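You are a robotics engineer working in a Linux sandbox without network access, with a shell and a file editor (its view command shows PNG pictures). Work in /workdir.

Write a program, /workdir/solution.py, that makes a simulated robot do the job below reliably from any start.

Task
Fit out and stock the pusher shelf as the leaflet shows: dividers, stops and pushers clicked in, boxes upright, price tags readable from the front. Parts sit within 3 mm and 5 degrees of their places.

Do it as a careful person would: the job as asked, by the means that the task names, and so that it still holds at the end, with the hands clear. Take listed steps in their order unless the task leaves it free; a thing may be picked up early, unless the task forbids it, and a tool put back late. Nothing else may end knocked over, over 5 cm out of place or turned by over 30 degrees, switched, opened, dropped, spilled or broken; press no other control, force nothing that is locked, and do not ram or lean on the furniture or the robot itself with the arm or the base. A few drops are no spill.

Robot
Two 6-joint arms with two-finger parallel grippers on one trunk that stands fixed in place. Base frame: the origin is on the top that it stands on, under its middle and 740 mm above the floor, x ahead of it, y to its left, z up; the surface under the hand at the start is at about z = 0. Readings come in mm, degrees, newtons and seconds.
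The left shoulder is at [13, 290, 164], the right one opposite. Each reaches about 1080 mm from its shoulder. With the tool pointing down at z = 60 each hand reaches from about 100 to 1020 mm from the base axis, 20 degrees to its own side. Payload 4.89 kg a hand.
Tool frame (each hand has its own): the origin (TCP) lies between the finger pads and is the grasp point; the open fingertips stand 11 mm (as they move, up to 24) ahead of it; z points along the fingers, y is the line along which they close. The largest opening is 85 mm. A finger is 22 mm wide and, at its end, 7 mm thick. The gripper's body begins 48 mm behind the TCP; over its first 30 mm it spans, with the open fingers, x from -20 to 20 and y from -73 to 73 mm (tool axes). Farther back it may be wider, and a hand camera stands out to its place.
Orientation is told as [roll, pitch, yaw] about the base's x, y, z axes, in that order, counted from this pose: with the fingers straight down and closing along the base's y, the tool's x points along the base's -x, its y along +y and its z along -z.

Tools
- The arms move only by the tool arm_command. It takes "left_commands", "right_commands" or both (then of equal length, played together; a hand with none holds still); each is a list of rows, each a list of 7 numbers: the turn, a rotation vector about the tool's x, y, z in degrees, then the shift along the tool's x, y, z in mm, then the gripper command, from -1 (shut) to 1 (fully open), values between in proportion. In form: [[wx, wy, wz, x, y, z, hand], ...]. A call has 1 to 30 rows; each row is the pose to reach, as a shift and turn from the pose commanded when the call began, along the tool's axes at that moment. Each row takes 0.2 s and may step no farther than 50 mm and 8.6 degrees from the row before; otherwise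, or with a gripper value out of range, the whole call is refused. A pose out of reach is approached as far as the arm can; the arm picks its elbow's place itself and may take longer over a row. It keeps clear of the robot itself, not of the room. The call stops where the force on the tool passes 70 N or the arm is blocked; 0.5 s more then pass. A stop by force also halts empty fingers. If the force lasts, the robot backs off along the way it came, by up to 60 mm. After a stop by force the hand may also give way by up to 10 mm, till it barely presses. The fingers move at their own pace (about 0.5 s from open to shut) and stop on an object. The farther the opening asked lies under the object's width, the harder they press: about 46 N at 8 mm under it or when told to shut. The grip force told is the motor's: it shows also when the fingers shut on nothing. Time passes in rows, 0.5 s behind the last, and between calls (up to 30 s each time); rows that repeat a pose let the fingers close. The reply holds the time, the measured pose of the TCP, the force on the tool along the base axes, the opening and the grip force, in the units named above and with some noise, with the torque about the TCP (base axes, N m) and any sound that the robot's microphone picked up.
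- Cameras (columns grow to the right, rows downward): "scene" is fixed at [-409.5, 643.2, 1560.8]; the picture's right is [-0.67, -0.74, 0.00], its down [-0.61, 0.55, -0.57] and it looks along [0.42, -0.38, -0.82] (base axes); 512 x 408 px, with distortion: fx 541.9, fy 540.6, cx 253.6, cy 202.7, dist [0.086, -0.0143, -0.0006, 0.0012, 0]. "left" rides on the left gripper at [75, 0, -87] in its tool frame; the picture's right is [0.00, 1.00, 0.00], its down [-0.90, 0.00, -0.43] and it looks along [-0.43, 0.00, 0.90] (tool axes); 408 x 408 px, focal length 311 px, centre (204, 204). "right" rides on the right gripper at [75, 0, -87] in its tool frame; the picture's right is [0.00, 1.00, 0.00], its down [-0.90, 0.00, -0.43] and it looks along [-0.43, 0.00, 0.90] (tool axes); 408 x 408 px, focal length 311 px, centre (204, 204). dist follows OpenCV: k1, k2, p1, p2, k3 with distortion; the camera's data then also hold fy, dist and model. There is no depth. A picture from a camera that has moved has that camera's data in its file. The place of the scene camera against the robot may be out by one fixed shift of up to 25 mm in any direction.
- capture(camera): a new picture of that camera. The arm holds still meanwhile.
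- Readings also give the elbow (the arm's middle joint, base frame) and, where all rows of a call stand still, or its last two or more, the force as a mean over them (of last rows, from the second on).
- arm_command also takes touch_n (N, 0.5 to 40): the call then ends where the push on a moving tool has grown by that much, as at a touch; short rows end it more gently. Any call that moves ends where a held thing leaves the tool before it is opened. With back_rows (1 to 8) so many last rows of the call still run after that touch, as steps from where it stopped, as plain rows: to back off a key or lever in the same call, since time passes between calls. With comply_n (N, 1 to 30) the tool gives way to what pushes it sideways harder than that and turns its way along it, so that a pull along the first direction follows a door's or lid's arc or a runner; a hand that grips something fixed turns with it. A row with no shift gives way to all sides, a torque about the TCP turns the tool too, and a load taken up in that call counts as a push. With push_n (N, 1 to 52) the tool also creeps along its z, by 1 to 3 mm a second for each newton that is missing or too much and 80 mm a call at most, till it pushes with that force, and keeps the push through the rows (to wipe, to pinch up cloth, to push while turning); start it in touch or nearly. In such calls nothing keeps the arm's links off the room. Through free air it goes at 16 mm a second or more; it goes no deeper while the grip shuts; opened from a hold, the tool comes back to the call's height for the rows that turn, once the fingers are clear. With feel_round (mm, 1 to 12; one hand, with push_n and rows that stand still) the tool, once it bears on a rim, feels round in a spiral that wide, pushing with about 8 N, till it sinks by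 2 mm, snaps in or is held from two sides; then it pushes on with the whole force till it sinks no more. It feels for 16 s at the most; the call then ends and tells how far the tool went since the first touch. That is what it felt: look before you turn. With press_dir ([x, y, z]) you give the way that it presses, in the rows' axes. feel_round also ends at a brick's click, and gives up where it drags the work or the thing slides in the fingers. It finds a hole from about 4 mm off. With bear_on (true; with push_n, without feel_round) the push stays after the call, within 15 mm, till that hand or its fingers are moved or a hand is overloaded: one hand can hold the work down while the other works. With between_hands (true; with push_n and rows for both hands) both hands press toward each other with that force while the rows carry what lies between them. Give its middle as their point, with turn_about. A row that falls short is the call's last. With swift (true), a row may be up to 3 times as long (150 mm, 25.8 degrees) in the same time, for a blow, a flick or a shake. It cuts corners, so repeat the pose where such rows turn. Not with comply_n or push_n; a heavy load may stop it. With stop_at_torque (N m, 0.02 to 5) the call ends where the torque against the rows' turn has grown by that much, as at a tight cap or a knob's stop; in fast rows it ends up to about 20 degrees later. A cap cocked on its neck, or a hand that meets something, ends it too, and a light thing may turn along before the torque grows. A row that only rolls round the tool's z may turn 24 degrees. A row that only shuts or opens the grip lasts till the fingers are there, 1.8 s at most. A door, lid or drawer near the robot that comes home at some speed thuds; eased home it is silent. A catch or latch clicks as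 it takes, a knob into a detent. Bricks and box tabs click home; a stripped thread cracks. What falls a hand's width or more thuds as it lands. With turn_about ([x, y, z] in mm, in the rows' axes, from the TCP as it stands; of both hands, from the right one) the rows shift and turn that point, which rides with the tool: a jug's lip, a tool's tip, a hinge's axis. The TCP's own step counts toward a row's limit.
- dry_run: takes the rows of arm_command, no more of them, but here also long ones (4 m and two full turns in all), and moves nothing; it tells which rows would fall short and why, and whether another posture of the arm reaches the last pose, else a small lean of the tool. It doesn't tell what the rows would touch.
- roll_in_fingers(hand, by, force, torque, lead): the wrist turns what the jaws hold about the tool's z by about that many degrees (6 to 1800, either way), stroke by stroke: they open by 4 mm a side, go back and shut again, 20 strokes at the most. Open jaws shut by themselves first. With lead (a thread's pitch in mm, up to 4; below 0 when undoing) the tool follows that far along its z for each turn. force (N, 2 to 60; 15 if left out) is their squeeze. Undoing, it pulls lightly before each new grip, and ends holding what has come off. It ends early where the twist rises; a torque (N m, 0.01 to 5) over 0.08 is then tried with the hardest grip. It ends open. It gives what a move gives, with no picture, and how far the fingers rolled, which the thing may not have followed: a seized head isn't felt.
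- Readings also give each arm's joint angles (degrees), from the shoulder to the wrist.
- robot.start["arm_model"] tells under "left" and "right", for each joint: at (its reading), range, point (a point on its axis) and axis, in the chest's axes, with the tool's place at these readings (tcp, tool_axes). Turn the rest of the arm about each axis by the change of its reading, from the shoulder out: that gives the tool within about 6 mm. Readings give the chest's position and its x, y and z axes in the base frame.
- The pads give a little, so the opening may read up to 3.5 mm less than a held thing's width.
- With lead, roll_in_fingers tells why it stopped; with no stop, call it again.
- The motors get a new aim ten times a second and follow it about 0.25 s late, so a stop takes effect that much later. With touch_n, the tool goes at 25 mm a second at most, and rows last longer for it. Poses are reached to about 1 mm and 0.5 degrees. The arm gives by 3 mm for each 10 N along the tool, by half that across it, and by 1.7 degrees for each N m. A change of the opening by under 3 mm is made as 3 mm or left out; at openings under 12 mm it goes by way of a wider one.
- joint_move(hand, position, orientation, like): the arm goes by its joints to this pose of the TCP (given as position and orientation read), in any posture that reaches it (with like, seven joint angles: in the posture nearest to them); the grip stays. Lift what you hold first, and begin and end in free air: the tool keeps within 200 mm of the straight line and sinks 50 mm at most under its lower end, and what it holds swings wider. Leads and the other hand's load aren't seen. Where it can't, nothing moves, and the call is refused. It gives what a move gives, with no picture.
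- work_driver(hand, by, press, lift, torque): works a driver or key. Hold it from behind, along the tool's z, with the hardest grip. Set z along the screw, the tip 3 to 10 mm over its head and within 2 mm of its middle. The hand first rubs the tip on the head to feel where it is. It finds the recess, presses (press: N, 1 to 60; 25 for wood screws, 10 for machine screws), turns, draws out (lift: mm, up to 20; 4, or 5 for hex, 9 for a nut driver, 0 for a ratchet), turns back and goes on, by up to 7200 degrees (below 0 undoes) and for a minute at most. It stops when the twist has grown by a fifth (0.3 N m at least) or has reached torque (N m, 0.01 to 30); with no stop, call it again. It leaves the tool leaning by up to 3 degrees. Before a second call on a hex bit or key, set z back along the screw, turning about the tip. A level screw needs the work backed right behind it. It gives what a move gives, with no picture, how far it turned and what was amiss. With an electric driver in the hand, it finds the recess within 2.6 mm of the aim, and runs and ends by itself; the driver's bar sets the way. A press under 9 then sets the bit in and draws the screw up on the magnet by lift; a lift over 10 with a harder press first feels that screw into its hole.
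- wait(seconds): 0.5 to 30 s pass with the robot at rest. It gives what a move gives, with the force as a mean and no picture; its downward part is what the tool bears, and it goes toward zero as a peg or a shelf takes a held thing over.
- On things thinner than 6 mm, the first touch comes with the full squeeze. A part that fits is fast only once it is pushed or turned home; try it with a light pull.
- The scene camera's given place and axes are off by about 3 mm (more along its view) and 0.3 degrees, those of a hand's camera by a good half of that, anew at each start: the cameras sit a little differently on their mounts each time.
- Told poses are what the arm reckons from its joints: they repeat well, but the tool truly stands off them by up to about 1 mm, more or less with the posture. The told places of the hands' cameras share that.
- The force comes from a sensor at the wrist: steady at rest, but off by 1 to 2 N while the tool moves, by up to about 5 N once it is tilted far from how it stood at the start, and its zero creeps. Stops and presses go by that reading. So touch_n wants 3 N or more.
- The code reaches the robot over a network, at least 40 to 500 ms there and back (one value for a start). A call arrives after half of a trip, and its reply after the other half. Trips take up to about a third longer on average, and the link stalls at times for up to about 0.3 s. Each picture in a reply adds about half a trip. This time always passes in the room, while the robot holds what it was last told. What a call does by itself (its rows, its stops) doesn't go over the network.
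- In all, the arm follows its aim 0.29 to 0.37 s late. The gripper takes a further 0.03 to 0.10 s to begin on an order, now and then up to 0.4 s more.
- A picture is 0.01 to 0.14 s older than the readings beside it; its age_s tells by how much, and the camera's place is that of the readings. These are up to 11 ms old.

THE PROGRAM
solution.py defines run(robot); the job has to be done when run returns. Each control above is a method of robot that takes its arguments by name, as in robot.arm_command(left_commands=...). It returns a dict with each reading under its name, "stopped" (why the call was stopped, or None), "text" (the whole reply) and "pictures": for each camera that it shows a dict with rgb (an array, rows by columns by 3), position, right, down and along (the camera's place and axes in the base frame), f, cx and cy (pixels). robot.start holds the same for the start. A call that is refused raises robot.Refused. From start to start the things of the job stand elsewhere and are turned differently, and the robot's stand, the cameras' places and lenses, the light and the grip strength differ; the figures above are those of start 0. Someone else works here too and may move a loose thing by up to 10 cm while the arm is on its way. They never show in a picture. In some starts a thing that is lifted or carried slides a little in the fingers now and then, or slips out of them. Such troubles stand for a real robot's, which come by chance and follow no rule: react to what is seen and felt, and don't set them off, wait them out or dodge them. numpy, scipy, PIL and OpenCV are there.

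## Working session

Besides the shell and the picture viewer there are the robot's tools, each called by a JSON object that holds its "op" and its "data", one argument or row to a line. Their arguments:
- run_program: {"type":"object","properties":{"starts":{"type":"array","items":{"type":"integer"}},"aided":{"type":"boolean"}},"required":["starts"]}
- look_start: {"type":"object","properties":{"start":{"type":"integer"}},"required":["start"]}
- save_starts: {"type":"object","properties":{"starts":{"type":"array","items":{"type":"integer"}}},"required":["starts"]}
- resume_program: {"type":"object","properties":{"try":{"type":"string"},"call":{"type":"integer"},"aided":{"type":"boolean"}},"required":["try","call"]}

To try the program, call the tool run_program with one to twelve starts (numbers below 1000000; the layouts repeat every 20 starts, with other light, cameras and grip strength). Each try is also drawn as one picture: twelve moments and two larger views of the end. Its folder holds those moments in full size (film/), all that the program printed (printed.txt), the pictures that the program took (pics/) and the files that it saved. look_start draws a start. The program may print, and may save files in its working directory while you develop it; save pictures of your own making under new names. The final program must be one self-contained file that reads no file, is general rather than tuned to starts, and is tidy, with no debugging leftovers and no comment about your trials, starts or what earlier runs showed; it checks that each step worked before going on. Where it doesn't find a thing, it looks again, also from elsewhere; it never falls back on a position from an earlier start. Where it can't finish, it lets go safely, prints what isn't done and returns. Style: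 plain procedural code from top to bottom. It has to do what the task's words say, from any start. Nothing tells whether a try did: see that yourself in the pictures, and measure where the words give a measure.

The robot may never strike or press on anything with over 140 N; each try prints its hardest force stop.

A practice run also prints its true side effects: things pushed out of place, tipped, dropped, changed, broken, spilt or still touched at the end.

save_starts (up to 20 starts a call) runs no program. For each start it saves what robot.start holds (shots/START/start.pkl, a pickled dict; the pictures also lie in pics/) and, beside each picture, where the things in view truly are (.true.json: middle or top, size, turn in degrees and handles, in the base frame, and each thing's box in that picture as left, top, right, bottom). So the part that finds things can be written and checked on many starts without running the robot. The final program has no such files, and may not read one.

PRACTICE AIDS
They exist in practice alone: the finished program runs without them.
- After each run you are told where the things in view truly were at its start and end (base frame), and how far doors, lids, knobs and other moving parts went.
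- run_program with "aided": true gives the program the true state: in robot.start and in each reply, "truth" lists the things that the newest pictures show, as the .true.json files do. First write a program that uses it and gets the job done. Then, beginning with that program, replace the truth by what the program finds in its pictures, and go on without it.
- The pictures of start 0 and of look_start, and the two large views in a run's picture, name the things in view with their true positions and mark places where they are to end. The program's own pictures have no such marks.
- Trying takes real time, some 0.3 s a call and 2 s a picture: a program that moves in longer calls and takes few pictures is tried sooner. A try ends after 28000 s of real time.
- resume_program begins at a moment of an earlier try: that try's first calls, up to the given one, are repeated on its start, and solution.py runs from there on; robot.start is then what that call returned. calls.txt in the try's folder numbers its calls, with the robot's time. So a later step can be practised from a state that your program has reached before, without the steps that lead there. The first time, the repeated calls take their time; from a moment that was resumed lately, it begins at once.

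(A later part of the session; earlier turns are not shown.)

```bash
cd /workdir && cat src/e_motion.py src/f_plan.py
```

```text
# ---------------------------------------------------------------- room to move

MARGINS, RELIEF_CORNER, RELIEF_SIZE = (1, 2, 4, 8, 14), np.array([-100, -800]), (920, 1600)
CARRY_HEIGHT, SLIDE, STANDOFF = 140.0, 24.0, 100.0


def heights(points):
    top = np.zeros(RELIEF_SIZE, np.float32)
    cells = np.clip(np.round(points[:, :2] - RELIEF_CORNER).astype(int), 0, np.subtract(RELIEF_SIZE, 1))
    np.maximum.at(top, tuple(cells.T), points[:, 2])
    return top


def widened(top, radius):
    return cv2.dilate(top, cv2.getStructuringElement(cv2.MORPH_ELLIPSE, (2 * radius + 1,) * 2))


def relief(without=None):
    """For each of the margins, the height that a hand has to keep over each spot of the table."""
    if world["leaflet"] is NOWHERE:
        return [np.full(RELIEF_SIZE, CARRY_HEIGHT - 15, np.float32)] * len(MARGINS)
    if "fixtures" not in world:
        world["fixtures"] = (widened(heights(apply(world["shelf"], skin(SHELF, 2))), 2),
                             widened(heights(apply(world["leaflet"], skin(LEAFLET, 5))), 10))
    floor, top = world["fixtures"]
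    others = [points_of(thing) for thing in world["things"] if thing is not without]
    top, maps = np.maximum(top, heights(np.vstack(others + [np.zeros((1, 3))]))), []
    for before, margin in zip((0, *MARGINS), MARGINS):
        top, floor = widened(top, margin - before), widened(floor, margin - before)
        maps.append(np.maximum(top + (top > 0) * np.float32(margin / 2 + 1), floor + 1.5))
    return maps


def margin_of(points, maps):
    """The widest of the margins that the points keep, or 0."""
    cells = tuple(np.clip(np.round(points[:, :2] - RELIEF_CORNER).astype(int), 0, np.subtract(RELIEF_SIZE, 1)).T)
    kept = 0
    for margin, top in zip(MARGINS, maps):
        if (points[:, 2] < top[cells]).any():
            break
        kept = margin
    return kept


def load_points(hand, tool):
    held = world["held"].get(hand)
    return apply(tool @ inv(held["grip"]), PARTS[held["kind"]]["points"][::3]) if held else np.zeros((0, 3))


def other_of(hand):
    return HANDS[hand == "left"]


def under_shoulder(hand, pans):
    """The things that the shoulder's low housing would meet at these angles of the arm's first joint."""
    angles = np.radians(pans)
    ways = np.column_stack([-np.sin(angles), -SIDE[hand] * np.cos(angles)])
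    housing = ARM_BASE[:2] * (1, SIDE[hand]) + np.vstack([ways * 110, ways * 160])
    tall = [thing for thing in world["things"] if thing["kind"] == "box" and thing["pose"][2, 2] ** 2 > 0.5]
    return [thing for thing in tall if norm(housing - middle_of(thing)[:2], axis=1).min() < 60]


@functools.cache
def park_pose(hand):
    """An idle arm stands up high over its base, with its shoulder turned away from the table."""
    return arm_chain(hand, (45, -25, 55, 30, 90, 0))[-1]


def idle_arm(hand, tool=None):
    """The capsules of the robot's trunk and of this arm, parked or with its tool at this pose."""
    joints = arm_joints(hand, park_pose(hand) if tool is None else tool)
    return TRUNK + (arm_capsules(hand, joints) if joints is not None else [])


def body_room(hand, tool, maps, rest):
    """How far the open hand and the wrist keep from their own arm and the rest of the robot; -1 if the arm can't be there."""
    joints = arm_joints(hand, tool)
    if joints is None or under_shoulder(hand, joints[:1]):
        return -1
    arm = arm_capsules(hand, joints)
    axes = np.vstack([np.linspace(start, end, 7) for start, end, _ in arm[4:]])
    shell = np.vstack([axes + shift for shift in ((0, 0, -48), (35, 0, -33), (48, 0, 0))])
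    points = np.vstack([hand_points(tool, OPEN)[::17], load_points(hand, tool)[::17]])
    if margin_of(shell, maps) < 4 or max(shell[:, 0].max(), points[:, 0].max()) > world["far edge"] + 20:
        return -1
    return min(room_to(arm[:3] + rest, points), room_to(arm[:3], axes[7:]) - 38, room_to(rest, axes) - 42)


def legs(start, path, length=46, angle=8):
    """The path cut into steps that are short enough for a row each."""
    poses = []
    for end in path:
        count = int(max(np.divide(gap(start, end), (length, angle)))) + 1
        poses += [between(start, end, (k + 1) / count) for k in range(count)]
        start = end
    return poses


def path_is_clear(hand, start, path, opening, maps, rest):
    before = arm_joints(hand, start)
    least = min(30, *(body_room(hand, pose, maps, rest) - 3 for pose in (start, path[-1])))
    for pose in legs(start, path, 16, 5):
        joints = arm_joints(hand, pose)
        if joints is None or before is not None and abs(joints - before).max() > 25:
            return False
        points = np.vstack([hand_points(pose, opening), load_points(hand, pose)])
        if margin_of(points, maps) < 8 or body_room(hand, pose, maps, rest) < max(least, 15):
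            return False
        before = joints
    return True


def raised(pose, height):
    return frame((0, 0, height)) @ pose


def way_out(hand, tool, opening, maps, load, rest):
    """The way from a low pose up to where the hand and its load (points in the tool frame) clear all things, or None."""
    rise = CARRY_HEIGHT - np.vstack([hand_points(tool, opening), apply(tool, load) - 15 * UP])[:, 2].min()
    if rise < 1:
        return [tool]
    outward = unit((tool[:3, 3] - ARM_BASE * (1, SIDE[hand], 1)) * (1, 1, 0))
    backward = unit(-tool[:3, 2] * (1, 1, 0) + 0.05 * outward)
    ways = [[raised(tool, rise)]] + [[raised(tool, first), raised(frame(distance * way) @ tool, rise)]
                                     for distance in (50, 110) for first in (60, 25) for way in (backward, outward, np.array([-1, 0, 0]))]
    for way in ways:
        slant = legs(way[0], way[1:], 6)
        if (all(body_room(hand, pose, maps, rest) >= 27 for pose in legs(tool, way, 25))
                and margin_of(hand_points(way[-1], OPEN), maps) >= 8
                and all(margin_of(np.vstack([hand_points(pose, opening), apply(pose, load)]), maps) >= 4 for pose in slant)):
            return way
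    return None


# ---------------------------------------------------------------- moving

class Stuck(Exception):
    """The job can't go on."""


def tool_of(hand):
    return world["offset"][hand] @ tool_pose(world["reply"], hand)


def rest_of(hand):
    other = tool_of(other_of(hand))
    return idle_arm(other_of(hand), other) + [(*apply(other, [(0, 0, -100), (0, 0, 0)]), 45)]


def rows_for(hand, poses):
    grip, turn, rows = np.clip(world["opening"][hand] / 42.5 - 1, -1, 1), np.zeros(3), []
    for step in (inv(world["aim"][hand]) @ pose for pose in poses):
        turn = min((turn_of(step) - whole * unit(turn_of(step)) for whole in (0, 360)), key=lambda option: norm(option - turn))
        rows.append([float(value) for value in (*turn, *step[:3, 3], grip)])
    return {hand + "_commands": rows}


def command(hand, poses, **options):
    """One call. The next one's rows count from between the pose that was asked and the one that was reached."""
    world["reply"] = world["robot"].arm_command(**rows_for(hand, poses), **options)
    distance, angle = gap(tool_of(hand), poses[-1])
    near = distance < 2.5 and angle < 1.5 and not world["reply"]["stopped"] and "push_n" not in options
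    world["aim"][hand] = between(poses[-1], tool_of(hand), 0.5) if near else tool_of(hand)
    return not world["reply"]["stopped"] and distance < 5 and angle < 3


def drive(hand, path, length=46, **options):
    """Follow the path in straight legs, and tell whether the hand got to its end."""
    poses = legs(world["aim"][hand], path, length)
    return all(command(hand, poses[first:first + 21], **options) for first in range(0, len(poses), 21))


def set_opening(hand, opening):
    world["opening"][hand] = opening
    command(hand, [world["aim"][hand]])


def in_reach(hand, path):
    poses = legs(world["aim"][hand], path, 400, 60)
    return len(poses) <= 30 and "fall short" not in world["robot"].dry_run(**rows_for(hand, poses))["text"]


def routes(hand, start, end):
    """Ways between two high poses: the tool turns as the joints would turn it, on a straight or a swung line, lower or higher."""
    first, last = arm_joints(hand, start), arm_joints(hand, end)
    if first is None or last is None:
        yield [end]
        return
    count = int(abs(last - first).max() / 20) + 2
    shares = np.linspace(0, 1, count + 1)[1:]
    swung = [arm_chain(hand, first + share * (last - first))[-1] for share in shares]
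    for rise, straight, out in itertools.product((0, 60, 150), (True, False), (0, 90)):
        path = []
        for share, pose in zip(shares, swung):
            pose, bulge = pose.copy(), min(1, 3 * share, 3 - 3 * share)
            pose[0 if straight else 2:3, 3] = between(start, end, share)[0 if straight else 2:3, 3]
            pose[:3, 3] += bulge * (rise * UP + out * unit((pose[:3, 3] - ARM_BASE * (1, SIDE[hand], 1)) * (1, 1, 0)))
            path.append(pose)
        yield path


def back_off(hand, poses):
    """After a move along these poses that something has blocked, go back the way it came."""
    if "blocked" in str(world["reply"]["stopped"]):
        drive(hand, poses[np.argmin([gap(pose, tool_of(hand))[0] for pose in poses])::-1])
    return False


def travel(hand, end, then=(), maps=None):
    """Go to a high pose through free air, if the poses that are to follow are in reach as well."""
    start, maps, tries = world["aim"][hand], maps or relief(), 0
    for path in routes(hand, start, end):
        if tries < 3 and path_is_clear(hand, start, path, world["opening"][hand], maps, rest_of(hand)):
            if in_reach(hand, path + list(then)):
                return drive(hand, path) or back_off(hand, [start] + legs(start, path))
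            tries += 1
    return False


def rise(hand):
    """Bring a hand up over all things from wherever it is."""
    load = apply(inv(tool_of(hand)), load_points(hand, tool_of(hand)))
    way = way_out(hand, world["aim"][hand], world["opening"][hand], relief(), load, rest_of(hand))
    return drive(hand, way or [raised(world["aim"][hand], 60)])


def park(hand):
    for _ in range(3):
        if gap(tool_of(hand), park_pose(hand))[0] < 10 or travel(hand, park_pose(hand)):
            return
        rise(hand)
        travel(hand, frame((400, SIDE[hand] * 330, 340)) @ TOOL_DOWN)
    raise Stuck(f"the {hand} arm finds no way back to its side")


def look(hand):
    view = view_from(hand, world["robot"].capture(camera=hand)["pictures"][hand], world["reply"])
    if hand in world["table colour"]:
        read_colours(view)
    return view


def look_from(hand, stations):
    """Pictures from those of the (camera position, target, heading) stations that the hand can get to."""
    park(other_of(hand))
    if hand not in world["held"]:
        world["opening"][hand] = OPEN
    return [look(hand) for station in stations if travel(hand, camera_over(*station))]


# ---------------------------------------------------------------- choosing a grasp

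def tilt_of(tool):
    return np.degrees(np.arccos(np.clip(-tool[2, 2], -1, 1)))


def release_opening(grasp):
    return grasp["width"] + (4 if grasp["kind"] == "box" else 10)


def load_of(grasp):
    return apply(inv(grasp["grip"]), PARTS[grasp["kind"]]["probes"])


def over_shelf(points):
    return (abs(apply(inv(world["shelf"]), points)[..., :2]) < (110, 122)).all(-1).any()


@functools.cache
def grasps_of(kind):
    """Every way to hold a part. grip is the tool's pose in the part's frame."""
    shape, grasps = PARTS[kind], []
    for axis, width, anchors in shape["grips"]:
        closing, tip = np.eye(3)[axis], fingertip(width)[1]
        centre = anchors[0][axis]
        face = shape["points"][abs(shape["points"][:, axis] - centre - width / 2) < 0.2]
        hand = hand_shape(round(width + 2.5))["points"]
        hand = hand[hand[:, 2] > -85]
        for anchor, angle, depth in itertools.product(anchors, np.arange(0, 360, 7.5), (1, 2.5, 4.5, 7, 10, 15, 20)):
            along = frame(turn=angle * closing)[:3, (axis + 1) % 3]
            grip = frame(anchor + along * (depth - tip))
            grip[:3, :3] = np.column_stack([np.cross(closing, along), closing, along])
            x, _, z = apply(inv(grip), face).T
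            area = 2.25 * np.sum((abs(x) < 11) & (z < tip) & (z > tip - 36))
            if area < 25 or depth_in(shape["solids"], apply(grip, hand)).max() > -0.7:
                continue
            cost = 20 / np.sqrt(area) + norm((anchor - shape["middle"])[:2]) / 30
            grasps += [{"kind": kind, "grip": grip @ frame(turn=(0, 0, roll)), "width": width, "cost": cost} for roll in (0, 180)]
    return grasps


def pick_cost(plan):
    """The cost of taking the thing so, or None where there is no room. Notes the opening to come with."""
    hand, tool, width, maps = plan["hand"], plan["tool"], plan["grasp"]["width"], plan["maps"]
    shut = margin_of(hand_points(tool, width), maps)
    options = []
    for spare in (12, 7) if shut and arm_joints(hand, tool) is not None else ():
        points = hand_points(tool, width + spare)
        margin = min(shut, margin_of(points, maps))
        if margin and margin_of(points, plan["own"]):
            options.append((4 / margin + 6 / spare - 0.78, width + spare))
    cost, plan["opening"] = min(options, default=(None, None))
    room = body_room(hand, tool, maps, plan["rest"]) if options else -1
    return cost + max(0, 45 - room) / 8 if room >= 27 else None


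def lean_cost(grasp, goal):
    tilt = tilt_of(goal @ grasp["grip"])
    most, scale = (40, 30) if over_shelf(goal[:3, 3]) else (66, 50)
    return (tilt / scale) ** 2 if tilt <= most else np.inf


def best_goal(hand, grasp, goals, maps, rest):
    """The cheapest of the (cost, pose) goals at which the hand has room to set the part down and let go."""
    best = (np.inf, None)
    for cost, goal in goals:
        tool = goal @ grasp["grip"]
        cost += lean_cost(grasp, goal)
        if cost >= best[0]:
            continue
        margin = min(margin_of(hand_points(tool, opening), maps) for opening in (grasp["width"], release_opening(grasp)))
        cost += 4 / margin - 0.28 if margin else np.inf
        room = body_room(hand, tool, maps, rest) if cost < best[0] else -1
        if room >= 35 and cost + max(0, 60 - room) / 10 < best[0]:
            best = (cost + max(0, 60 - room) / 10, goal)
    return best


def goal_cost(plan):
    hand, grasp, maps, rest = plan["hand"], plan["grasp"], plan["maps"], plan["rest"]
    cost, plan["goal"] = best_goal(hand, grasp, plan["goals"], maps, rest)
    if cost < np.inf and way_out(hand, plan["goal"] @ grasp["grip"], release_opening(grasp), maps, load_of(grasp), rest):
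        return cost - plan["least"]
    return None


def way_cost(plan):
    plan["way"] = way_out(plan["hand"], plan["tool"], plan["opening"], plan["maps"], load_of(plan["grasp"]), plan["rest"])
    return plan["way"] and len(plan["way"]) - 1


def lies_under_another(thing):
    others = [points_of(other) for other in loose_things() if other is not thing]
    top = cv2.erode(widened(heights(np.vstack(others + [np.zeros((1, 3))])), 2), np.ones((9, 9), np.uint8))
    return not margin_of(points_of(thing) + 6 * UP, [top])


def count_alike(hand, tool, tries, angle):
    return sum(hand == tried and norm(tool[:3, 3] - pose[:3, 3]) < 15 and gap(tool, pose)[1] < angle for tried, pose in tries)


def plans_for(things, to, goals_of):
    """Ways to take one of the things to the shelf, the table or the other hand, the cheapest first."""
    queue, order = [], itertools.count()
    stages = (pick_cost, handover_cost if to == "hand" else goal_cost, way_cost)
    for thing in itertools.filterfalse(lies_under_another, things):
        maps, own = relief(thing), [widened(heights(points_of(thing)), 1)]
        for hand in HANDS:
            goals, rest = goals_of(thing, hand), idle_arm(other_of(hand))
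            attitudes = {goal[2, :3].round(2).tobytes(): (cost, goal) for cost, goal in goals[::-1]} if to != "hand" else {}
            for grasp in grasps_of(thing["kind"]):
                tool = thing["pose"] @ grasp["grip"]
                if tilt_of(tool) > 66:
                    continue
                least = min((cost + lean_cost(grasp, goal) for cost, goal in attitudes.values()), default=0)
                cost = grasp["cost"] + (tilt_of(tool) / 35) ** 2 + 2.5 * (SIDE[hand] * tool[1, 3] < 0) + least
                cost += 2 * count_alike(hand, tool, world["failed"], 20)
                if goals and cost < np.inf:
                    queue.append((cost, next(order), 0, {"thing": thing, "hand": hand, "grasp": grasp, "tool": tool, "to": to, "own": own,
                                                         "goals": goals, "least": least, "maps": maps, "rest": rest}))
    heapq.heapify(queue)
    while queue:
        cost, number, stage, plan = heapq.heappop(queue)
        if count_alike(plan["hand"], plan["tool"], world["refused"], 10):
            continue
        if stage == len(stages):
            yield {**plan, "cost": cost}
        elif (more := stages[stage](plan)) is not None:
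            heapq.heappush(queue, (cost + more, number, stage + 1, plan))


def shelf_goals(kind, place):
    return [(0, world["shelf"] @ frame(place) @ twin) for twin in PARTS[kind]["twins"]]


def free_spots(maps, near, avoid=None):
    """The four best (cost, spot) on the table: free all round, away from its edges and the arms' bases, near the given point."""
    free = cv2.distanceTransform(np.uint8(maps[0] < 2), cv2.DIST_L2, 3)
    spots = np.array(list(itertools.product(range(120, 560, 10), range(-600, 610, 10))))
    inland = cv2.distanceTransform(world["table"], cv2.DIST_L2, 3)[tuple(((spots - GRID_CORNER) / GRID_STEP).astype(int).T)] * GRID_STEP
    from_base = norm(spots[:, None] - ARM_BASE[:2] * [(1, 1), (1, -1)], axis=2)
    costs = (150 / np.clip(free[tuple((spots - RELIEF_CORNER).T)], 1, 110) + np.maximum(0, 300 - from_base.min(1)) / 25
             + norm(spots - near, axis=1) / 300 + np.maximum(0, 170 - norm(spots, axis=1)) / 15 + np.maximum(0, 140 - inland) ** 2 / 1500)
    if avoid is not None:
        costs += np.maximum(0, 180 - norm(spots - avoid[:2], axis=1)) / 10
    best = []
    for _ in range(4):
        best.append((costs.min(), spots[costs.argmin()]))
        costs[norm(spots - best[-1][1], axis=1) < 70] = np.inf
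    return best


def table_goals(thing, hand, upright, avoid=None):
    """Poses on the freest spots of the table: upright ones only, or all ways of lying, the upright ones first."""
    shape, maps, goals = PARTS[thing["kind"]], relief(thing), []
    rests = {(rest @ turn)[2, :3].round(2).tobytes(): rest @ turn for rest in shape["rests"] for turn in shape["alike"]}
    for (cost, spot), rest, yaw in itertools.product(free_spots(maps, (330, SIDE[hand] * 300), avoid), rests.values(), range(0, 360, 30)):
        if rest[2, 2] > 0.9 or not upright:
            goal = frame((*spot, 0), (0, 0, yaw)) @ frame(-apply(rest, shape["middle"]) * (1, 1, 0)) @ rest
            if margin_of(apply(goal, shape["points"][::5]) + 1.6 * UP, maps) >= 14:
                goals.append((cost + 6 * (1 - rest[2, 2]) + abs(np.sin(np.radians(yaw / 2))) * (thing["kind"] == "pusher"), goal))
    return sorted(goals, key=lambda goal: goal[0])


# ---------------------------------------------------------------- passing a part from hand to hand

def second_grasps(hand, kind, place):
    """The best (cost, grasp) with which this hand could set such a part into its place."""
    maps, rest, goals, found = relief(), idle_arm(other_of(hand)), shelf_goals(kind, place), []
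    for cost, _, grasp in sorted((grasp["cost"] + lean_cost(grasp, goals[0][1]), number, grasp) for number, grasp in enumerate(grasps_of(kind))):
        if cost < np.inf and len(found) < 40 and (more := best_goal(hand, grasp, goals, maps, rest)[0]) < np.inf:
            found.append((grasp["cost"] + more, grasp))
    return sorted(found, key=lambda entry: entry[0])


def swept_points(grasp):
    """Points in the part's frame that a hand passes as it comes to this grasp or leaves it."""
    return np.vstack([hand_points(grasp["grip"] @ frame((0, 0, -back)), grasp["width"] + spare)[::2]
                      for back, spare in ((0, 0), (0, 14), (15, 14), (35, 14))])


def meeting_pose(giver, first, second, maps):
    """A pose over a free spot in which both arms can hold the part with these grasps, or None."""
    taker, ways = other_of(giver), (first["grip"][:3, 2], second["grip"][:3, 2])
    level = Rotation.align_vectors([-UP, (0, -SIDE[giver], 0)], unit(np.array([ways[0] + ways[1], ways[0] - ways[1]])))[0]
    level = frame(turn=level.as_rotvec(degrees=True)) @ frame(-PARTS[first["kind"]]["middle"])
    for (_, spot), height, yaw in itertools.product(free_spots(maps, (330, 0)), (180, 250), (0, 30, -30, 60, -60)):
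        pose = frame((*spot, height), (0, 0, yaw)) @ level
        if all(margin_of(hand_points(tool, OPEN), maps) >= 14 and body_room(hand, tool, maps, idle_arm(other_of(hand), pose @ other["grip"])) >= 35
               for hand, own, other in ((giver, first, second), (taker, second, first))
               for tool in (pose @ own["grip"], pose @ own["grip"] @ frame((0, 0, -STANDOFF)))):
            return pose
    return None


def handover_cost(plan):
    """The cost of passing the part on from this grasp, or None. Notes the other hand's grasp and where the hands meet."""
    first, options = plan["grasp"], []
    tree = cKDTree(swept_points(first))
    for cost, second in plan["goals"]:
        if first["grip"][:3, 2] @ second["grip"][:3, 2] < 0.5:
            room = tree.query(swept_points(second), distance_upper_bound=10)[0].min()
            if room > 4:
                options.append((cost + 20 / min(room, 10) - 2, second))
    for cost, second in sorted(options, key=lambda option: option[0])[:6]:
        plan["second"], plan["goal"] = second, meeting_pose(plan["hand"], first, second, plan["maps"])
        if plan["goal"] is not None:
            return cost
    return None


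def choices(loose, place):
    """Lists of plans that bring one of the loose parts nearer to its place, from the most direct to the last resort.

    Whatever lies astray on the shelf is dealt with first.
    """
    kind, colour = loose[0]["kind"], loose[0]["colour"]
    strays = [thing for thing in loose_things() if over_shelf(points_of(thing))]
    yield plans_for([thing for thing in strays if (thing["kind"], thing["colour"]) != (kind, colour)],
                    "table", lambda thing, hand: table_goals(thing, hand, False))
    loose = [thing for thing in loose if over_shelf(points_of(thing))] or loose
    upright = [thing for thing in loose if thing["pose"][2, 2] > 0.9]
    fresh = [thing for thing in loose if not thing.get("set down")]
    lying = [thing for thing in loose if thing["pose"][2, 2] <= 0.9]
    yield plans_for(upright, "shelf", lambda thing, hand: shelf_goals(kind, place))
    yield plans_for([thing for thing in upright if not thing.get("set down")] + lying, "table", lambda thing, hand: table_goals(thing, hand, True))
    yield plans_for(lying, "hand", lambda thing, hand: second_grasps(other_of(hand), kind, place))
    yield plans_for(fresh, "table", lambda thing, hand: table_goals(thing, hand, False))
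    for thing in loose:
        tree = cKDTree(points_of(thing)[::5])
        apart = [(tree.query(points_of(other)[::5])[0].min(), other) for other in loose_things() if other is not thing]
        near = [other for distance, other in sorted(apart, key=lambda entry: entry[0]) if distance < 110]
        for other in [box for hand in HANDS for box in under_shoulder(hand, np.arange(-80, 45, 8))] + near:
            yield plans_for([other], "table", lambda other, hand: table_goals(other, hand, False, middle_of(thing)))
    yield plans_for(loose, "table", lambda thing, hand: table_goals(thing, hand, False, middle_of(thing)))
```

```bash
cd /workdir && cat src/g_job.py
```

```text
# ---------------------------------------------------------------- finding things

def table_stations(hand):
    stations = (((320, 300, 380), (190, 300, 0)), ((210, 100, 380), (160, 90, 0)), ((330, 0, 430), (330, 0, 0)),
                ((420, 230, 400), (400, 230, 0)), ((440, 450, 400), (420, 450, 0)), ((340, 520, 380), (210, 500, 0)))
    return [(np.multiply(place, (1, SIDE[hand], 1)), np.multiply(target, (1, SIDE[hand], 1)), 0) for place, target in stations]


def stations_round(target, headings, height, aside):
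    return [(target + apply(frame(turn=(0, 0, heading)), (-aside, 0, height)), target, heading) for heading in headings]


def survey():
    """Find the shelf, the leaflet and the loose parts, and settle how each camera sits on its hand."""
    views = []
    for hand in HANDS:
        if not travel(hand, camera_over(*table_stations(hand)[0])):
            raise Stuck(f"the {hand} camera can't be brought over the table")
        views.append(look(hand))
        learn_table_colour(hand, views[-1:])
        read_colours(views[-1])
        search(views[-1:], [entry for entry in STOCK if entry[0] == "box"])
    for hand in HANDS:
        views += look_from(hand, table_stations(hand)[1:])
        learn_table_colour(hand, [view for view in views if view["hand"] == hand])
    for view in views:
        read_colours(view)
    for again in (False, True):
        if again:
            views += look_from("right", stations_round(np.array([350, 0, 0]), (-70, 0, 70), 450, 60))
        shelf = find_footprint(views, (114, 126), SHELF_TOP, (180, -250), (460, 250))
        leaflet = find_footprint(views, (97, 210), 0, (450, -320), (750, 320))
        if shelf is not None and leaflet is not None:
            break
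    else:
        raise Stuck("the shelf and the leaflet weren't both found")
    world["leaflet"], world["shelf"], seen_by = leaflet, shelf, {}
    learn_table_outline(views)
    for hand in HANDS[::-1]:
        for height, aside in ((250, 100), (300, 50)):
            views += look_from(hand, stations_round(shelf[:3, 3], SIDE[hand] * np.array([-85, 0, 85, 170]), height, aside))
            seen_by[hand], share = fit_shelf(hand, [view for view in views if view["hand"] == hand], shelf)
            if share > 0.55:
                break
        else:
            raise Stuck(f"the shelf's pockets don't show clearly to the {hand} camera")
    world["shelf"] = between(*seen_by.values(), 0.5)
    world["shelf"][2, 3] = SHELF_TOP
    for hand in HANDS:
        world["offset"][hand] = world["shelf"] @ inv(seen_by[hand])
        world["aim"][hand] = world["offset"][hand] @ world["aim"][hand]
    del world["fixtures"]
    for place in ((-290, -110, 300), (-240, -150, 260), (-330, -40, 340)):
        seen = look_from("left", [(apply(leaflet, place), apply(leaflet, (-75, -110, 50)), 0)])
        world["lanes"] = seen and read_lane_colours(seen[0])
        if world["lanes"]:
            break
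    else:
        raise Stuck("the order of the goods can't be read from the leaflet")
    world["things"] = []
    update(views)
    find_lost(views=views)


def all_found():
    return not any(missing(kind, colour) for kind, colour, _ in STOCK)


def update(views, any_pose=False):
    """Bring the list of loose things in line with new pictures. Tells where things have gone from."""
    left_from = []
    for thing in loose_things():
        seeing = [view for view in views if shows(view, thing)]
        bare = agreement(thing, seeing)[1] if seeing else 0
        if bare > 0.17:
            moved = fit(thing, seeing)
            if convincing(moved, seeing):
                left_from += [middle_of(thing)] * int(gap(thing["pose"], moved["pose"])[0] > 5)
                thing.update(moved)
            elif bare > 0.3:
                left_from.append(middle_of(thing))
                forget(thing)
    known = len(world["things"])
    search(views, any_pose=any_pose)
    for thing in world["things"][known:]:
        orient(thing, views)
    return left_from


def forget(thing):
    world["things"] = [other for other in world["things"] if other is not thing]


def find_lost(near=None, views=()):
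    """Look for missing things: round the place where they were last, then over the whole table from new sides."""
    views = list(views)
    rounds = [(hand, table_stations(hand)) for hand in HANDS if not views or near is not None]
    rounds += [(hand, stations_round(np.array([x, SIDE[hand] * y, 0]), (-60, 60), 380, 70))
               for y, x in itertools.product((380, 130), (430, 220)) for hand in HANDS]
    if near is not None:
        hand = HANDS[int(near[1] < 0)] if abs(near[1]) > 200 else world["active"]
        centre = np.array([max(near[0], 160), near[1], 0])
        rounds.sort(key=lambda entry: entry[0] != hand)
        rounds.insert(0, (hand, stations_round(centre, (-60, 0, 60), 350, 0) + stations_round(centre, (-150, 150), 340, 100)))
    for hand, stations in rounds:
        if all_found():
            return
        if hand not in world["held"]:
            views += look_from(hand, stations)
            update(views, any_pose=len(views) > 2)


def sits_right(thing, views):
    seen = seen_by_print(thing, views)
    return seen is not None and any(max(np.divide(gap(seen["pose"], goal), (2.2, 3.5))) < 1
                                    for _, goal in shelf_goals(thing["kind"], thing["place"]))


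def inspect_shelf(hand, views=()):
    """Look at the tags and boxes in the shelf from three sides. Those that don't sit right count as loose again."""
    goods = [thing for thing in world["things"] if thing["place"] and thing["kind"] in PRINT_SIZE]
    if goods:
        views = [*views, *look_from(hand, stations_round(apply(world["shelf"], (-30, 0, 60)), (-85, 0, 85), 230, 70))]
    for thing in [thing for thing in goods if not sits_right(thing, views)]:
        print(f"A {name_of(thing)} doesn't sit right and is put in again.")
        seen = seen_by_print(thing, views)
        thing.update(seen or {}, place=None)
        if seen is None:
            forget(thing)
    if len([thing for thing in world["things"] if thing["kind"] in PRINT_SIZE and over_shelf(points_of(thing))]) < len(goods):
        find_lost(world["shelf"][:3, 3], views)


# ---------------------------------------------------------------- taking and setting down

def name_of(thing):
    return f"{COLOUR_NAMES[thing['colour']]} {thing['kind']}"


def holds(hand, grasp, force=1):
    opening = world["reply"][hand + "_opening"]
    return world["reply"][hand + "_finger_force"] > force and max(1, grasp["width"] - 9.5) < opening < grasp["width"] + 2.5


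def shut_fingers(hand, grasp):
    """Grip with the full force, but a carton just under its width, and anew a little narrower if it has given."""
    opening = world["opening"][hand]
    for squeeze in (2.5, 5.5, 8.5) if grasp["kind"] == "box" else (10,):
        set_opening(hand, max(0, grasp["width"] - squeeze))
        if holds(hand, grasp, 4):
            return True
        set_opening(hand, opening)
    return False


def track(thing, views):
    """Fit the thing that is about to be taken. False if it or another one is no longer where it was."""
    before = thing["pose"]
    gone = update(views[-1:])
    if not gone and any(shows(view, thing) for view in views):
        fitted = fit(thing, views, reaches=(8, 5, 3, 2))
        own, bare = agreement(thing, views[-1:])
        if convincing(fitted, views[-1:]):
            thing.update(fitted)
            orient(thing, views)
        elif shows(views[-1], thing) and (own < 0.35 or bare > 0.1):
            gone = [middle_of(thing)]
            forget(thing)
    if gone and not all_found():
        rise(views[-1]["hand"])
        find_lost(gone[0], views[-1:])
    distance, angle = gap(before, thing["pose"])
    return not gone and distance < 4 and angle < 5


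def take(plan):
    """Look at the thing from high and from low, and lift it. True if it is in the hand."""
    hand, thing, grasp = plan["hand"], plan["thing"], plan["grasp"]
    way, maps = legs(plan["tool"], plan["way"], 10), relief()
    low = next((k for k in range(3, len(way)) if margin_of(hand_points(way[k], OPEN), maps) >= 8
                and body_room(hand, way[k], maps, plan["rest"]) >= 27), len(way) - 1)
    views = [look(hand)]
    if not track(thing, views):
        return False
    if drive(hand, [*way[low + 1::4][::-1], way[low]]):
        views.append(look(hand))
        if track(thing, views) and close_on(hand, thing, grasp, plan["opening"], [plan["tool"]] + way[:low + 1]):
            return lift(hand, plan["way"])
    rise(hand)
    return False


def close_on(hand, thing, grasp, opening, way):
    """Feel down the way, shifted to where the thing was last seen, and shut the fingers on it."""
    way = [thing["pose"] @ grasp["grip"] @ inv(way[0]) @ pose for pose in way[::-1]]
    set_opening(hand, opening)
    drive(hand, way[:1])
    drive(hand, way[1:], touch_n=7)
    if gap(tool_of(hand), way[-1])[0] < 3:
        reached = tool_of(hand)
        if shut_fingers(hand, grasp):
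            off = inv(way[-1]) @ reached
            grip = grasp["grip"] @ frame(off[:3, 3] * (1, 0, 1), turn_of(off) * (0, 1, 0))
            world["held"][hand] = {**grasp, "grip": grip, "colour": thing["colour"]}
            forget(thing)
            return True
    drive(hand, way[::-3] + way[:1])
    return False


def lift(hand, way):
    drive(hand, [raised(world["aim"][hand], 16)], 8) and drive(hand, way, 30)
    return still_held(hand)


def still_held(hand):
    """Whether the hand still has its part. If not, the part is looked for, and what it may have hit is looked over."""
    if holds(hand, world["held"][hand]):
        return True
    print(f"The {name_of(world['held'].pop(hand))} slipped out of the {hand} hand.")
    near = tool_of(hand)[:3, 3]
    rise(hand)
    find_lost(near)
    if norm((near - world["shelf"][:3, 3])[:2]) < 280:
        inspect_shelf(hand)
    return False


def bring_over(hand, goal):
    """Carry the held part over its goal. Gives the way up from there, or None."""
    held, maps = world["held"][hand], relief()
    tool = goal @ held["grip"]
    way = way_out(hand, tool, release_opening(held), maps, load_of(held), idle_arm(other_of(hand)))
    return way if way and travel(hand, way[-1], [*way[-2::-1], tool], maps) else None


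def lower(hand, goal, way):
    """Lower the held part till it bears, by feel wherever it may hang lower than it should. Tells how far above its goal it stops."""
    held, maps = world["held"][hand], relief()
    tool = goal @ held["grip"]
    free = next((height for height in range(6, 130, 8) if margin_of(load_points(hand, raised(tool, height)), maps) >= 8
                 and margin_of(hand_points(raised(tool, height), held["width"]), maps) >= 8), 130)
    if drive(hand, [*way[-2::-1], raised(tool, min(free + SLIDE, way[0][2, 3] - tool[2, 3]))], 35):
        drive(hand, [raised(tool, 9)], 10, touch_n=4) and drive(hand, [raised(tool, -1.5)], 2.5, touch_n=4)
    return height_over(hand, goal)


def height_over(hand, goal):
    return tool_of(hand)[2, 3] - (goal @ world["held"][hand]["grip"])[2, 3]


def heard_click():
    return "snap" in str(world["reply"].get("heard"))


def push_home(hand, goal, force):
    """Push the held part into its pocket, feeling round for it if the part may stand on the rim."""
    down = [float(value) for value in -world["aim"][hand][2, :3]]
    if not heard_click() and height_over(hand, goal) > POCKET_DEPTH - 2:
        command(hand, [world["aim"][hand]] * 10, push_n=force, feel_round=4, press_dir=down)
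    if not heard_click() and holds(hand, world["held"][hand]):
        command(hand, [world["aim"][hand]] * 10, push_n=force, press_dir=down)
    return heard_click()


def let_go(hand, pose, place, way):
    held = world["held"].pop(hand)
    thing = {"kind": held["kind"], "colour": held["colour"], "pose": pose, "place": place, "set down": True}
    world["things"].append(thing)
    set_opening(hand, release_opening(held))
    shift = tool_of(hand)[:3, 3] - (pose @ held["grip"])[:3, 3]
    drive(hand, [frame(shift * (1, 1, 0)) @ pose for pose in way], 30)
    return thing


def put_on_table(hand, goal=None):
    """Set the held part down on a free spot, upright if the grip allows."""
    held = world["held"][hand]
    goals = table_goals(held, hand, False)
    for _ in range(6):
        goal = best_goal(hand, held, goals, relief(), idle_arm(other_of(hand)))[1] if goal is None else goal
        way = None if goal is None else bring_over(hand, goal)
        if not still_held(hand):
            return
        if way:
            lower(hand, goal, way)
            if still_held(hand):
                let_go(hand, goal, None, way)
            return
        goals, goal = [entry for entry in goals if goal is None or max(np.divide(gap(entry[1], goal), (50, 45))) > 1], None
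    raise Stuck(f"there is no spot for the {name_of(held)}")


def put_in_shelf(hand, place):
    """Bring the held part to its place in the shelf, or else back to the table.

    Tags and boxes are set in and then looked at; all other parts have to click.
    """
    held = world["held"][hand]
    goals = [(gap(tool_of(hand), goal @ held["grip"])[1] / 400, goal) for _, goal in shelf_goals(held["kind"], place)]
    goal = best_goal(hand, held, goals, relief(), idle_arm(other_of(hand)))[1]
    goal = min(goals, key=lambda entry: entry[0])[1] if goal is None else goal
    way = bring_over(hand, goal)
    if way and holds(hand, held):
        if lower(hand, goal, way) < SLIDE and holds(hand, held):
            if held["kind"] == "tag" and height_over(hand, goal) > 2:
                push_home(hand, goal, 12)
            if held["kind"] in PRINT_SIZE:
                seated = held["kind"] == "box" or height_over(hand, goal) < 2
                thing = let_go(hand, goal, place if seated else None, way)
                set_opening(hand, OPEN)
                view = look(hand)
                if seated and (print_offset(thing, view) is None or not sits_right(thing, [view])):
                    inspect_shelf(hand, [view])
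                return
            if push_home(hand, goal, 48):
                let_go(hand, goal, place, way)
                return
        drive(hand, way, 30)
    if still_held(hand):
        put_on_table(hand)


def has_slid(hand, thing):
    """Whether both cameras show that the held thing has slid between the pads. If so, the grip is noted anew."""
    views = [look(either) for either in HANDS]
    seen = fit(thing, views, (0, 2, 4), (12, 8, 5, 3, 2), tool_of(hand))
    slid = convincing(seen, views) and max(np.divide(gap(seen["pose"], thing["pose"]), (4, 6))) > 1
    if slid:
        world["held"][hand]["grip"] = inv(seen["pose"]) @ tool_of(hand)
    return slid


def hand_over(giver, goal, grasp):
    """Hold the part out and take it with the other hand. True if that hand has it then."""
    taker, held = other_of(giver), world["held"][giver]
    if not travel(giver, goal @ held["grip"]) or not holds(giver, held):
        return False
    thing = {**held, "pose": tool_of(giver) @ inv(held["grip"])}
    way = [thing["pose"] @ grasp["grip"] @ frame((0, 0, -back)) for back in (0, 20, 40, STANDOFF)]
    world["opening"][taker] = OPEN
    passed = (travel(taker, way[-1], way[:1]) and holds(giver, held) and not has_slid(giver, thing)
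              and close_on(taker, thing, grasp, grasp["width"] + 14, way))
    if passed:
        del world["held"][giver]
        set_opening(giver, release_opening(held))
        drive(giver, [world["aim"][giver] @ frame((0, 0, -STANDOFF))], 25)
    park(giver if passed else taker)
    return passed


# ---------------------------------------------------------------- the job

def start_on(loose, place):
    """Bring a hand over a thing for the best plan that the arm can follow, and give that plan."""
    world["refused"] = []
    for plans in choices(loose, place):
        for plan in itertools.islice(plans, 12):
            hand, way = plan["hand"], plan["way"]
            park(other_of(hand))
            world["opening"][hand], world["active"] = OPEN, hand
            if travel(hand, way[-1], [*way[-2::-1], plan["tool"]]):
                return plan
            world["refused"].append((hand, plan["tool"]))
    raise Stuck(f"no hand can get at a {name_of(loose[0])}")


def advance(kind, colour, place):
    """Take one thing and bring it where it helps most to get such a part to this place in the shelf."""
    for search_round in range(3):
        loose = [thing for thing in loose_things() if (thing["kind"], thing["colour"]) == (kind, colour)]
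        if loose:
            break
        if search_round == 2:
            raise Stuck(f"no {COLOUR_NAMES[colour]} {kind} can be found")
        find_lost()
    plan = start_on(loose, place)
    hand = plan["hand"]
    world["failed"].append((hand, plan["tool"]))
    if not take(plan):
        return
    if plan["to"] == "hand" and hand_over(hand, plan["goal"], plan["second"]):
        hand = world["active"] = other_of(hand)
    if not still_held(hand):
        return
    if plan["to"] == "shelf" or hand != plan["hand"]:
        put_in_shelf(hand, place)
    else:
        put_on_table(hand, plan["goal"] if plan["to"] == "table" else None)


def steps():
    """The leaflet's steps in their order: kind, colour and place in the shelf."""
    goods = list(zip(world["lanes"], LANES))
    return ([("divider", WHITE, (26, wall, -POCKET_DEPTH)) for wall in LANE_WALLS[::-1]]
            + [("tag", colour, (-91, lane, -POCKET_DEPTH)) for colour, lane in goods]
            + [("stop", ORANGE, (-46, lane, -POCKET_DEPTH)) for lane in LANES]
            + [("box", goods[lane][0], (row, LANES[lane], 0)) for row in (-27, 6) for lane in (1, 0, 2)]
            + [("pusher", BLACK, (47, lane, -POCKET_DEPTH)) for lane in LANES])


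def open_steps():
    filled = [thing["place"] for thing in world["things"]]
    return [step for step in steps() if step[2] not in filled]


def stock_shelf():
    """Work on the first step that is open till none is left and the whole shelf has been looked over."""
    tries = {step: [] for step in steps()}
    while open_steps():
        kind, colour, place = step = open_steps()[0]
        world["failed"] = tries[step]
        if len(tries[step]) == 16:
            raise Stuck(f"no {COLOUR_NAMES[colour]} {kind} could be brought to its place")
        advance(kind, colour, place)
        if not open_steps():
            inspect_shelf(world["active"])


def begin(robot):
    world.clear()
    world.update({"robot": robot, "reply": robot.start, "aim": {hand: tool_pose(robot.start, hand) for hand in HANDS},
                  "opening": dict.fromkeys(HANDS, OPEN), "mount": dict.fromkeys(HANDS, np.eye(4)),
                  "offset": dict.fromkeys(HANDS, np.eye(4)), "table colour": {}, "far edge": np.inf, "shelf": NOWHERE,
                  "leaflet": NOWHERE, "lanes": None, "things": [], "held": {}, "active": "left"})
    for hand in HANDS:
        drive(hand, [raised(tool_of(hand), max(0, 340 - tool_of(hand)[2, 3]))])


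def withdraw(hand):
    """Set down what the hand may still hold, right under it if there is no better spot, and take the arm aside."""
    with contextlib.suppress(Stuck):
        if hand in world["held"]:
            put_on_table(hand)
    if hand in world["held"]:
        high = world["aim"][hand]
        drive(hand, [raised(high, -high[2, 3])], 10, touch_n=4)
        set_opening(hand, release_opening(world["held"].pop(hand)))
        drive(hand, [high], 30)
    park(hand)


def run(robot):
    try:
        begin(robot)
        survey()
        stock_shelf()
    except (Stuck, robot.Refused) as reason:
        print("Stopped:", reason)
    for hand in sorted(HANDS, key=lambda hand: hand not in world["held"]):
        try:
            withdraw(hand)
        except (Stuck, robot.Refused) as reason:
            print("Not done: clearing the hand:", reason)
    if not world["lanes"]:
        print("Not done: the whole job.")
    for kind, colour, (x, y, _) in open_steps() if world["lanes"] else ():
        print(f"Not done: the {COLOUR_NAMES[colour]} {kind} {x:+.0f} mm back and {y:+.0f} mm left of the shelf's middle.")
```

```bash
cd /workdir && cat dev/x_log.py dev/x_drop.py dev/sh.py dev/lg.py dev/build.py; ls; ls runs | tail
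```

```text
import pickle,time,traceback
_T0=time.time(); _N=[0]
def _desc(t):
    m=middle_of(t); P=t['pose']
    return f"{COLOUR_NAMES[t['colour']]} {t['kind']} ({m[0]:.1f},{m[1]:.1f},{m[2]:.1f}) yaw {np.degrees(np.arctan2(P[1,0],P[0,0])) if abs(P[2,0])<.7 else np.degrees(np.arctan2(-P[0,1],P[1,1])):.1f} tilt {np.degrees(np.arccos(np.clip(P[2,2],-1,1))):.0f} n{t.get('matched')} s{t.get('support',0):.2f}"
_LOG=open('log.txt','w')
def _log(*a): print(f"[{world['reply']['clock']:.0f}s c{_CALLS[0]}]",*a,flush=True,file=_LOG)
_CALLS=[0]; _truths=[]
def _save(name,*extra):
    _N[0]+=1
    slim=lambda e:{k:v for k,v in e.items() if k not in('shades','label')} if isinstance(e,dict) else [slim(x) for x in e] if isinstance(e,list) else e
    pickle.dump(({k:v for k,v in world.items() if k not in('robot','fixtures')},*[slim(e) for e in extra]),open(f'{_N[0]:03d}_{name}.pkl','wb'))
    return _N[0]
class _Rob:
    def __init__(s,r): s.r=r; s.start=r.start; s.Refused=r.Refused; s.f=open('moves.txt','w')
    def __getattr__(s,n):
        def call(**k):
            r=getattr(s.r,n)(**k); _CALLS[0]+=1
            if n=='capture': _truths.append(r.get('truth')); _truth[0]=[e for T in _truths[-3:][::-1] if T for e in (T.get('things') if isinstance(T,dict) else T)]
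            if n=='arm_command':
                h='left' if 'left_commands' in k else 'right'
                print(_CALLS[0],r['clock'],h,len(k[h+'_commands']),np.round(k[h+'_commands'][-1],2).tolist(),{a:b for a,b in k.items() if 'commands' not in a},'->',r[h+'_position'],r[h+'_orientation'],'F',r[h+'_contact_force'],'T',r[h+'_wrist_torque'],'o',r[h+'_opening'],r[h+'_finger_force'],r.get('heard'),(r['stopped'] or '')[:200],file=s.f,flush=True)
                if r.get('heard'): print('      heard',r['heard'],file=_LOG)
                if r['stopped'] and 'changed by as much' not in r['stopped']: print('      stopped:',r['stopped'][:160],file=_LOG)
            else: print(_CALLS[0],n,r['text'][:200].replace('\n',' ') if n=='dry_run' else '',file=s.f,flush=True)
            return r
        return call
def _wrap(name,before=None,after=None):
    f=globals().get(name)
    if f is None: return
    def g(*a,**k):
        c=before(*a,**k) if before else None
        r=f(*a,**k)
        if after: after(r,*a,**k)
        return r
    globals()[name]=g
def _plan(p):
    g=p['grasp']; return f"{p['hand']}>{p['to']} {_desc(p['thing'])} w{g['width']} open{p['opening']} tilt {tilt_of(p['thing']['pose']@g['grip']):.0f}->{tilt_of(p['goal']@g['grip']):.0f} tip{apply(g['grip'],(0,0,fingertip(g['width'])[1])).round(1)} way{len(p['way'])} cost {p['cost']:.1f}"
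def _rel(a,b):
    d=inv(a)@b; return f"{d[:3,3].round(1)} {turn_of(d).round(1)}"
_last=[None]; _truth=[None]
def _true(t,h=None):
    T=_truth[0]; T=T.get('things') if isinstance(T,dict) else T
    if not T: return ''
    pose=t['pose'] if h is None else tool_of(h)@inv(world['held'][h]['grip']); m=apply(pose,PARTS[t['kind']]['middle'])
    T=[e for e in T if t['kind'] in e['name']]
    if not T: return ''
    n=min(T,key=lambda e:norm(np.array(e['centre'])-m)); d=(np.array(n['centre'])-m)@pose[:3,:3]
    return f"TRUE {d.round(0)} yaw {(n['yaw']+90-np.degrees(np.arctan2(pose[1,0],pose[0,0]))+90)%180-90:.0f} tilt {n['tilt']}/{np.degrees(np.arccos(np.clip(pose[2,2],-1,1))):.0f}"

_views=[]; _wrap('look',after=lambda r,h:(_views.append(r),_views.__delitem__(slice(0,-3))))
_wrap('survey',after=lambda r:(_log('survey',len(world['things']),world['lanes'],world['shelf'][:3,3].round(2),turn_of(world['shelf'])[2].round(2),apply(world['offset']['left'],world['shelf'][:3,3]).round(1)),_save('survey')))
_wrap('advance',before=lambda k,c,p:len(world['failed']) or _log('FILL',k,COLOUR_NAMES[c],p,f'real {time.time()-_T0:.0f}'))
_wrap('take',before=lambda p:_log('  take',_plan(p)),after=lambda r,p:_log('  take ->',r,world['reply'][p['hand']+'_opening'],world['reply'][p['hand']+'_finger_force']))
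_wrap('track',after=lambda r,t,v:_log('    track',r,_desc(t),*([] if r else [_save('track',t,v)])))
_wrap('find_lost',before=lambda *a,**k:all_found() or _log('    find_lost',[(k,c) for k,c,_ in STOCK if missing(k,c)]))
_search=search
def search(views,stock=STOCK,any_pose=False):
    n=len(world['things']); t0=time.process_time(); go=any_pose and not all_found()
    k=_save('search',None,views,_truths[-len(views):]) if go else None
    _search(views,stock,any_pose)
    if go or (world.get('failed') is not None and len(world['things'])>n): _log('    search',k,len(views),f'{time.process_time()-t0:.0f}s',[_desc(t)+(' LEAN ' if t.get('leaning') else ' ')+_true(t) for t in world['things'][n:]])
def _slid(r,h,t):
    v=_views[-2:]; s=fit(t,v,(0,2,4),(12,8,5,3,2),tool_of(h)); _log('    has_slid',r,_rel(t['pose'],s['pose']),s['matched'],round(s['support'],2),convincing(s,v),_save('slid',t,v),_true(t))
_wrap('has_slid',after=_slid)
def _sits(r,t,v):
    s=seen_by_print(t,v); _log('    sits',r,name_of(t),len(v),s and _rel(t['pose'],s['pose']),_true(t),*([] if r else [_save('sits',t,v)]))
_wrap('sits_right',after=_sits)
_wrap('lower',after=lambda r,h,g,w:_log('    lower',round(r,1),world['reply'][h+'_contact_force']))
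_wrap('push_home',after=lambda r,h,g,f:_log('    click',r,_rel(g,tool_of(h)@inv(world['held'][h]['grip'])),world['reply'][h+'_contact_force']))
_wrap('put_on_table',before=lambda h,g=None:_log('  put_on_table',None if g is None else g[:3,3].round()))
_wrap('hand_over',after=lambda r,*a:_log('  hand_over',r))
_run=run
def run(robot):
    try: _run(_Rob(robot))
    except Exception: print(traceback.format_exc()[-400:]); _log(traceback.format_exc()); _save('crash')
    _log('END',f'real {time.time()-_T0:.0f} cpu {time.process_time():.0f}')
_rng=np.random.default_rng(int(time.time()*1000)%100000); _travel=travel
def travel(hand,end,then=(),maps=None):
    if hand in world['held'] and len(world['held'])==1 and _rng.random()<0.25:
        start=world['aim'][hand]; share=_rng.choice([0,0,_rng.random(),_rng.random(),1]); mid=between(start,end,share)
        if share==0 or _travel(hand,mid):
            _log('  DROP',name_of(world['held'][hand]),mid[:3,3].round(),round(share,2))
            set_opening(hand,world['held'][hand]['width']+12); command(hand,[world['aim'][hand]]*3)
            return False
    return _travel(hand,end,then,maps)
exec(open('/workdir/dev/lib.py').read())
def load(f):
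    W,*e=pickle.load(open(f,'rb')); world.clear(); world.update(W)
    world.setdefault('far edge',674)
    for t in world['things']+[x for x in e if isinstance(x,dict) and 'kind' in x]:
        if 'place' not in t: t['place']=t['placed'] and (1,)
    for x in e:
        for v in (x if isinstance(x,list) else [x]):
            if isinstance(v,dict) and 'rgb' in v: read_colours(v)
    return e
def things_of(e):
    h,v=e[:2]
    if len(e)>2: return [e[2]]
    return [{**world['held'][h],'pose':tool_in(v)@inv(world['held'][h]['grip'])}]
if __name__=='__main__' and sys.argv[0].endswith('sh.py'):
    ims=[];ls=[]
    for n in sys.argv[2:]:
        d=sys.argv[1]
        if ':' in n: d,n=n.split(':')
        e=load(glob.glob(f'/workdir/runs/{d}/{int(n):03d}_*.pkl')[0])
        if isinstance(e[0],dict): v,T=e[1][-1],world['things']+[e[0]]
        else: v,T=e[1],things_of(e)
        ims.append(draw(v,[])); ls.append(draw(v,T,True))
    n=min(len(ims),4); out=[]
    for k in range(0,len(ims),n): out+=ims[k:k+n]+[ims[0]*0]*(n-len(ims[k:k+n]))+ls[k:k+n]+[ims[0]*0]*(n-len(ims[k:k+n]))
    montage(out,n,'/workdir/view/a.png')
import sys,re
# compact log: lg.py RUN [from-regex] [n lines]
t=open(f'/workdir/runs/{sys.argv[1]}/log.txt').read().splitlines()
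if len(sys.argv)>2: t=t[next(i for i,l in enumerate(t) if re.search(sys.argv[2],l)):]
t=[l for l in t if 'track True' not in l and 'take -> True' not in l and 'heard snap' not in l]
for l in t[:int(sys.argv[3]) if len(sys.argv)>3 else 999]:
    l=re.sub(r'\[(\d+)s c(\d+)\] *',r'c\2 ',l); l=re.sub(r' +',' ',l).replace('[ ','[').replace(' ]',']').replace('. ',' ').replace('.]',']').replace('-0 ','0 ')
    l=re.sub(r' n\w+ s[\d.]+','',l); print(l[:150])
import glob,sys
s=''.join(open(f).read() for f in sorted(glob.glob('/workdir/src/*.py')))
for f in sys.argv[1:]: s+='\n\n'+open('/workdir/dev/'+f).read()
open('/workdir/solution.py','w').write(s); compile(s,'solution.py','exec'); print(len(s.splitlines()),'lines')
data
dev
montage.py
pics
runs
shots
solution.py
src
start0
view
016_start13
016_start3
017_start13
017_start19
017_start3
018_start19
018_start3
019_start0
019_start3
020_start2
```

```bash
cd /workdir && export OMP_NUM_THREADS=1 OPENBLAS_NUM_THREADS=1 && python3 dev/sh.py 015_start19 57 015_start0:53 015_start5:34 015_start0:39
```

```text
(no output)
```

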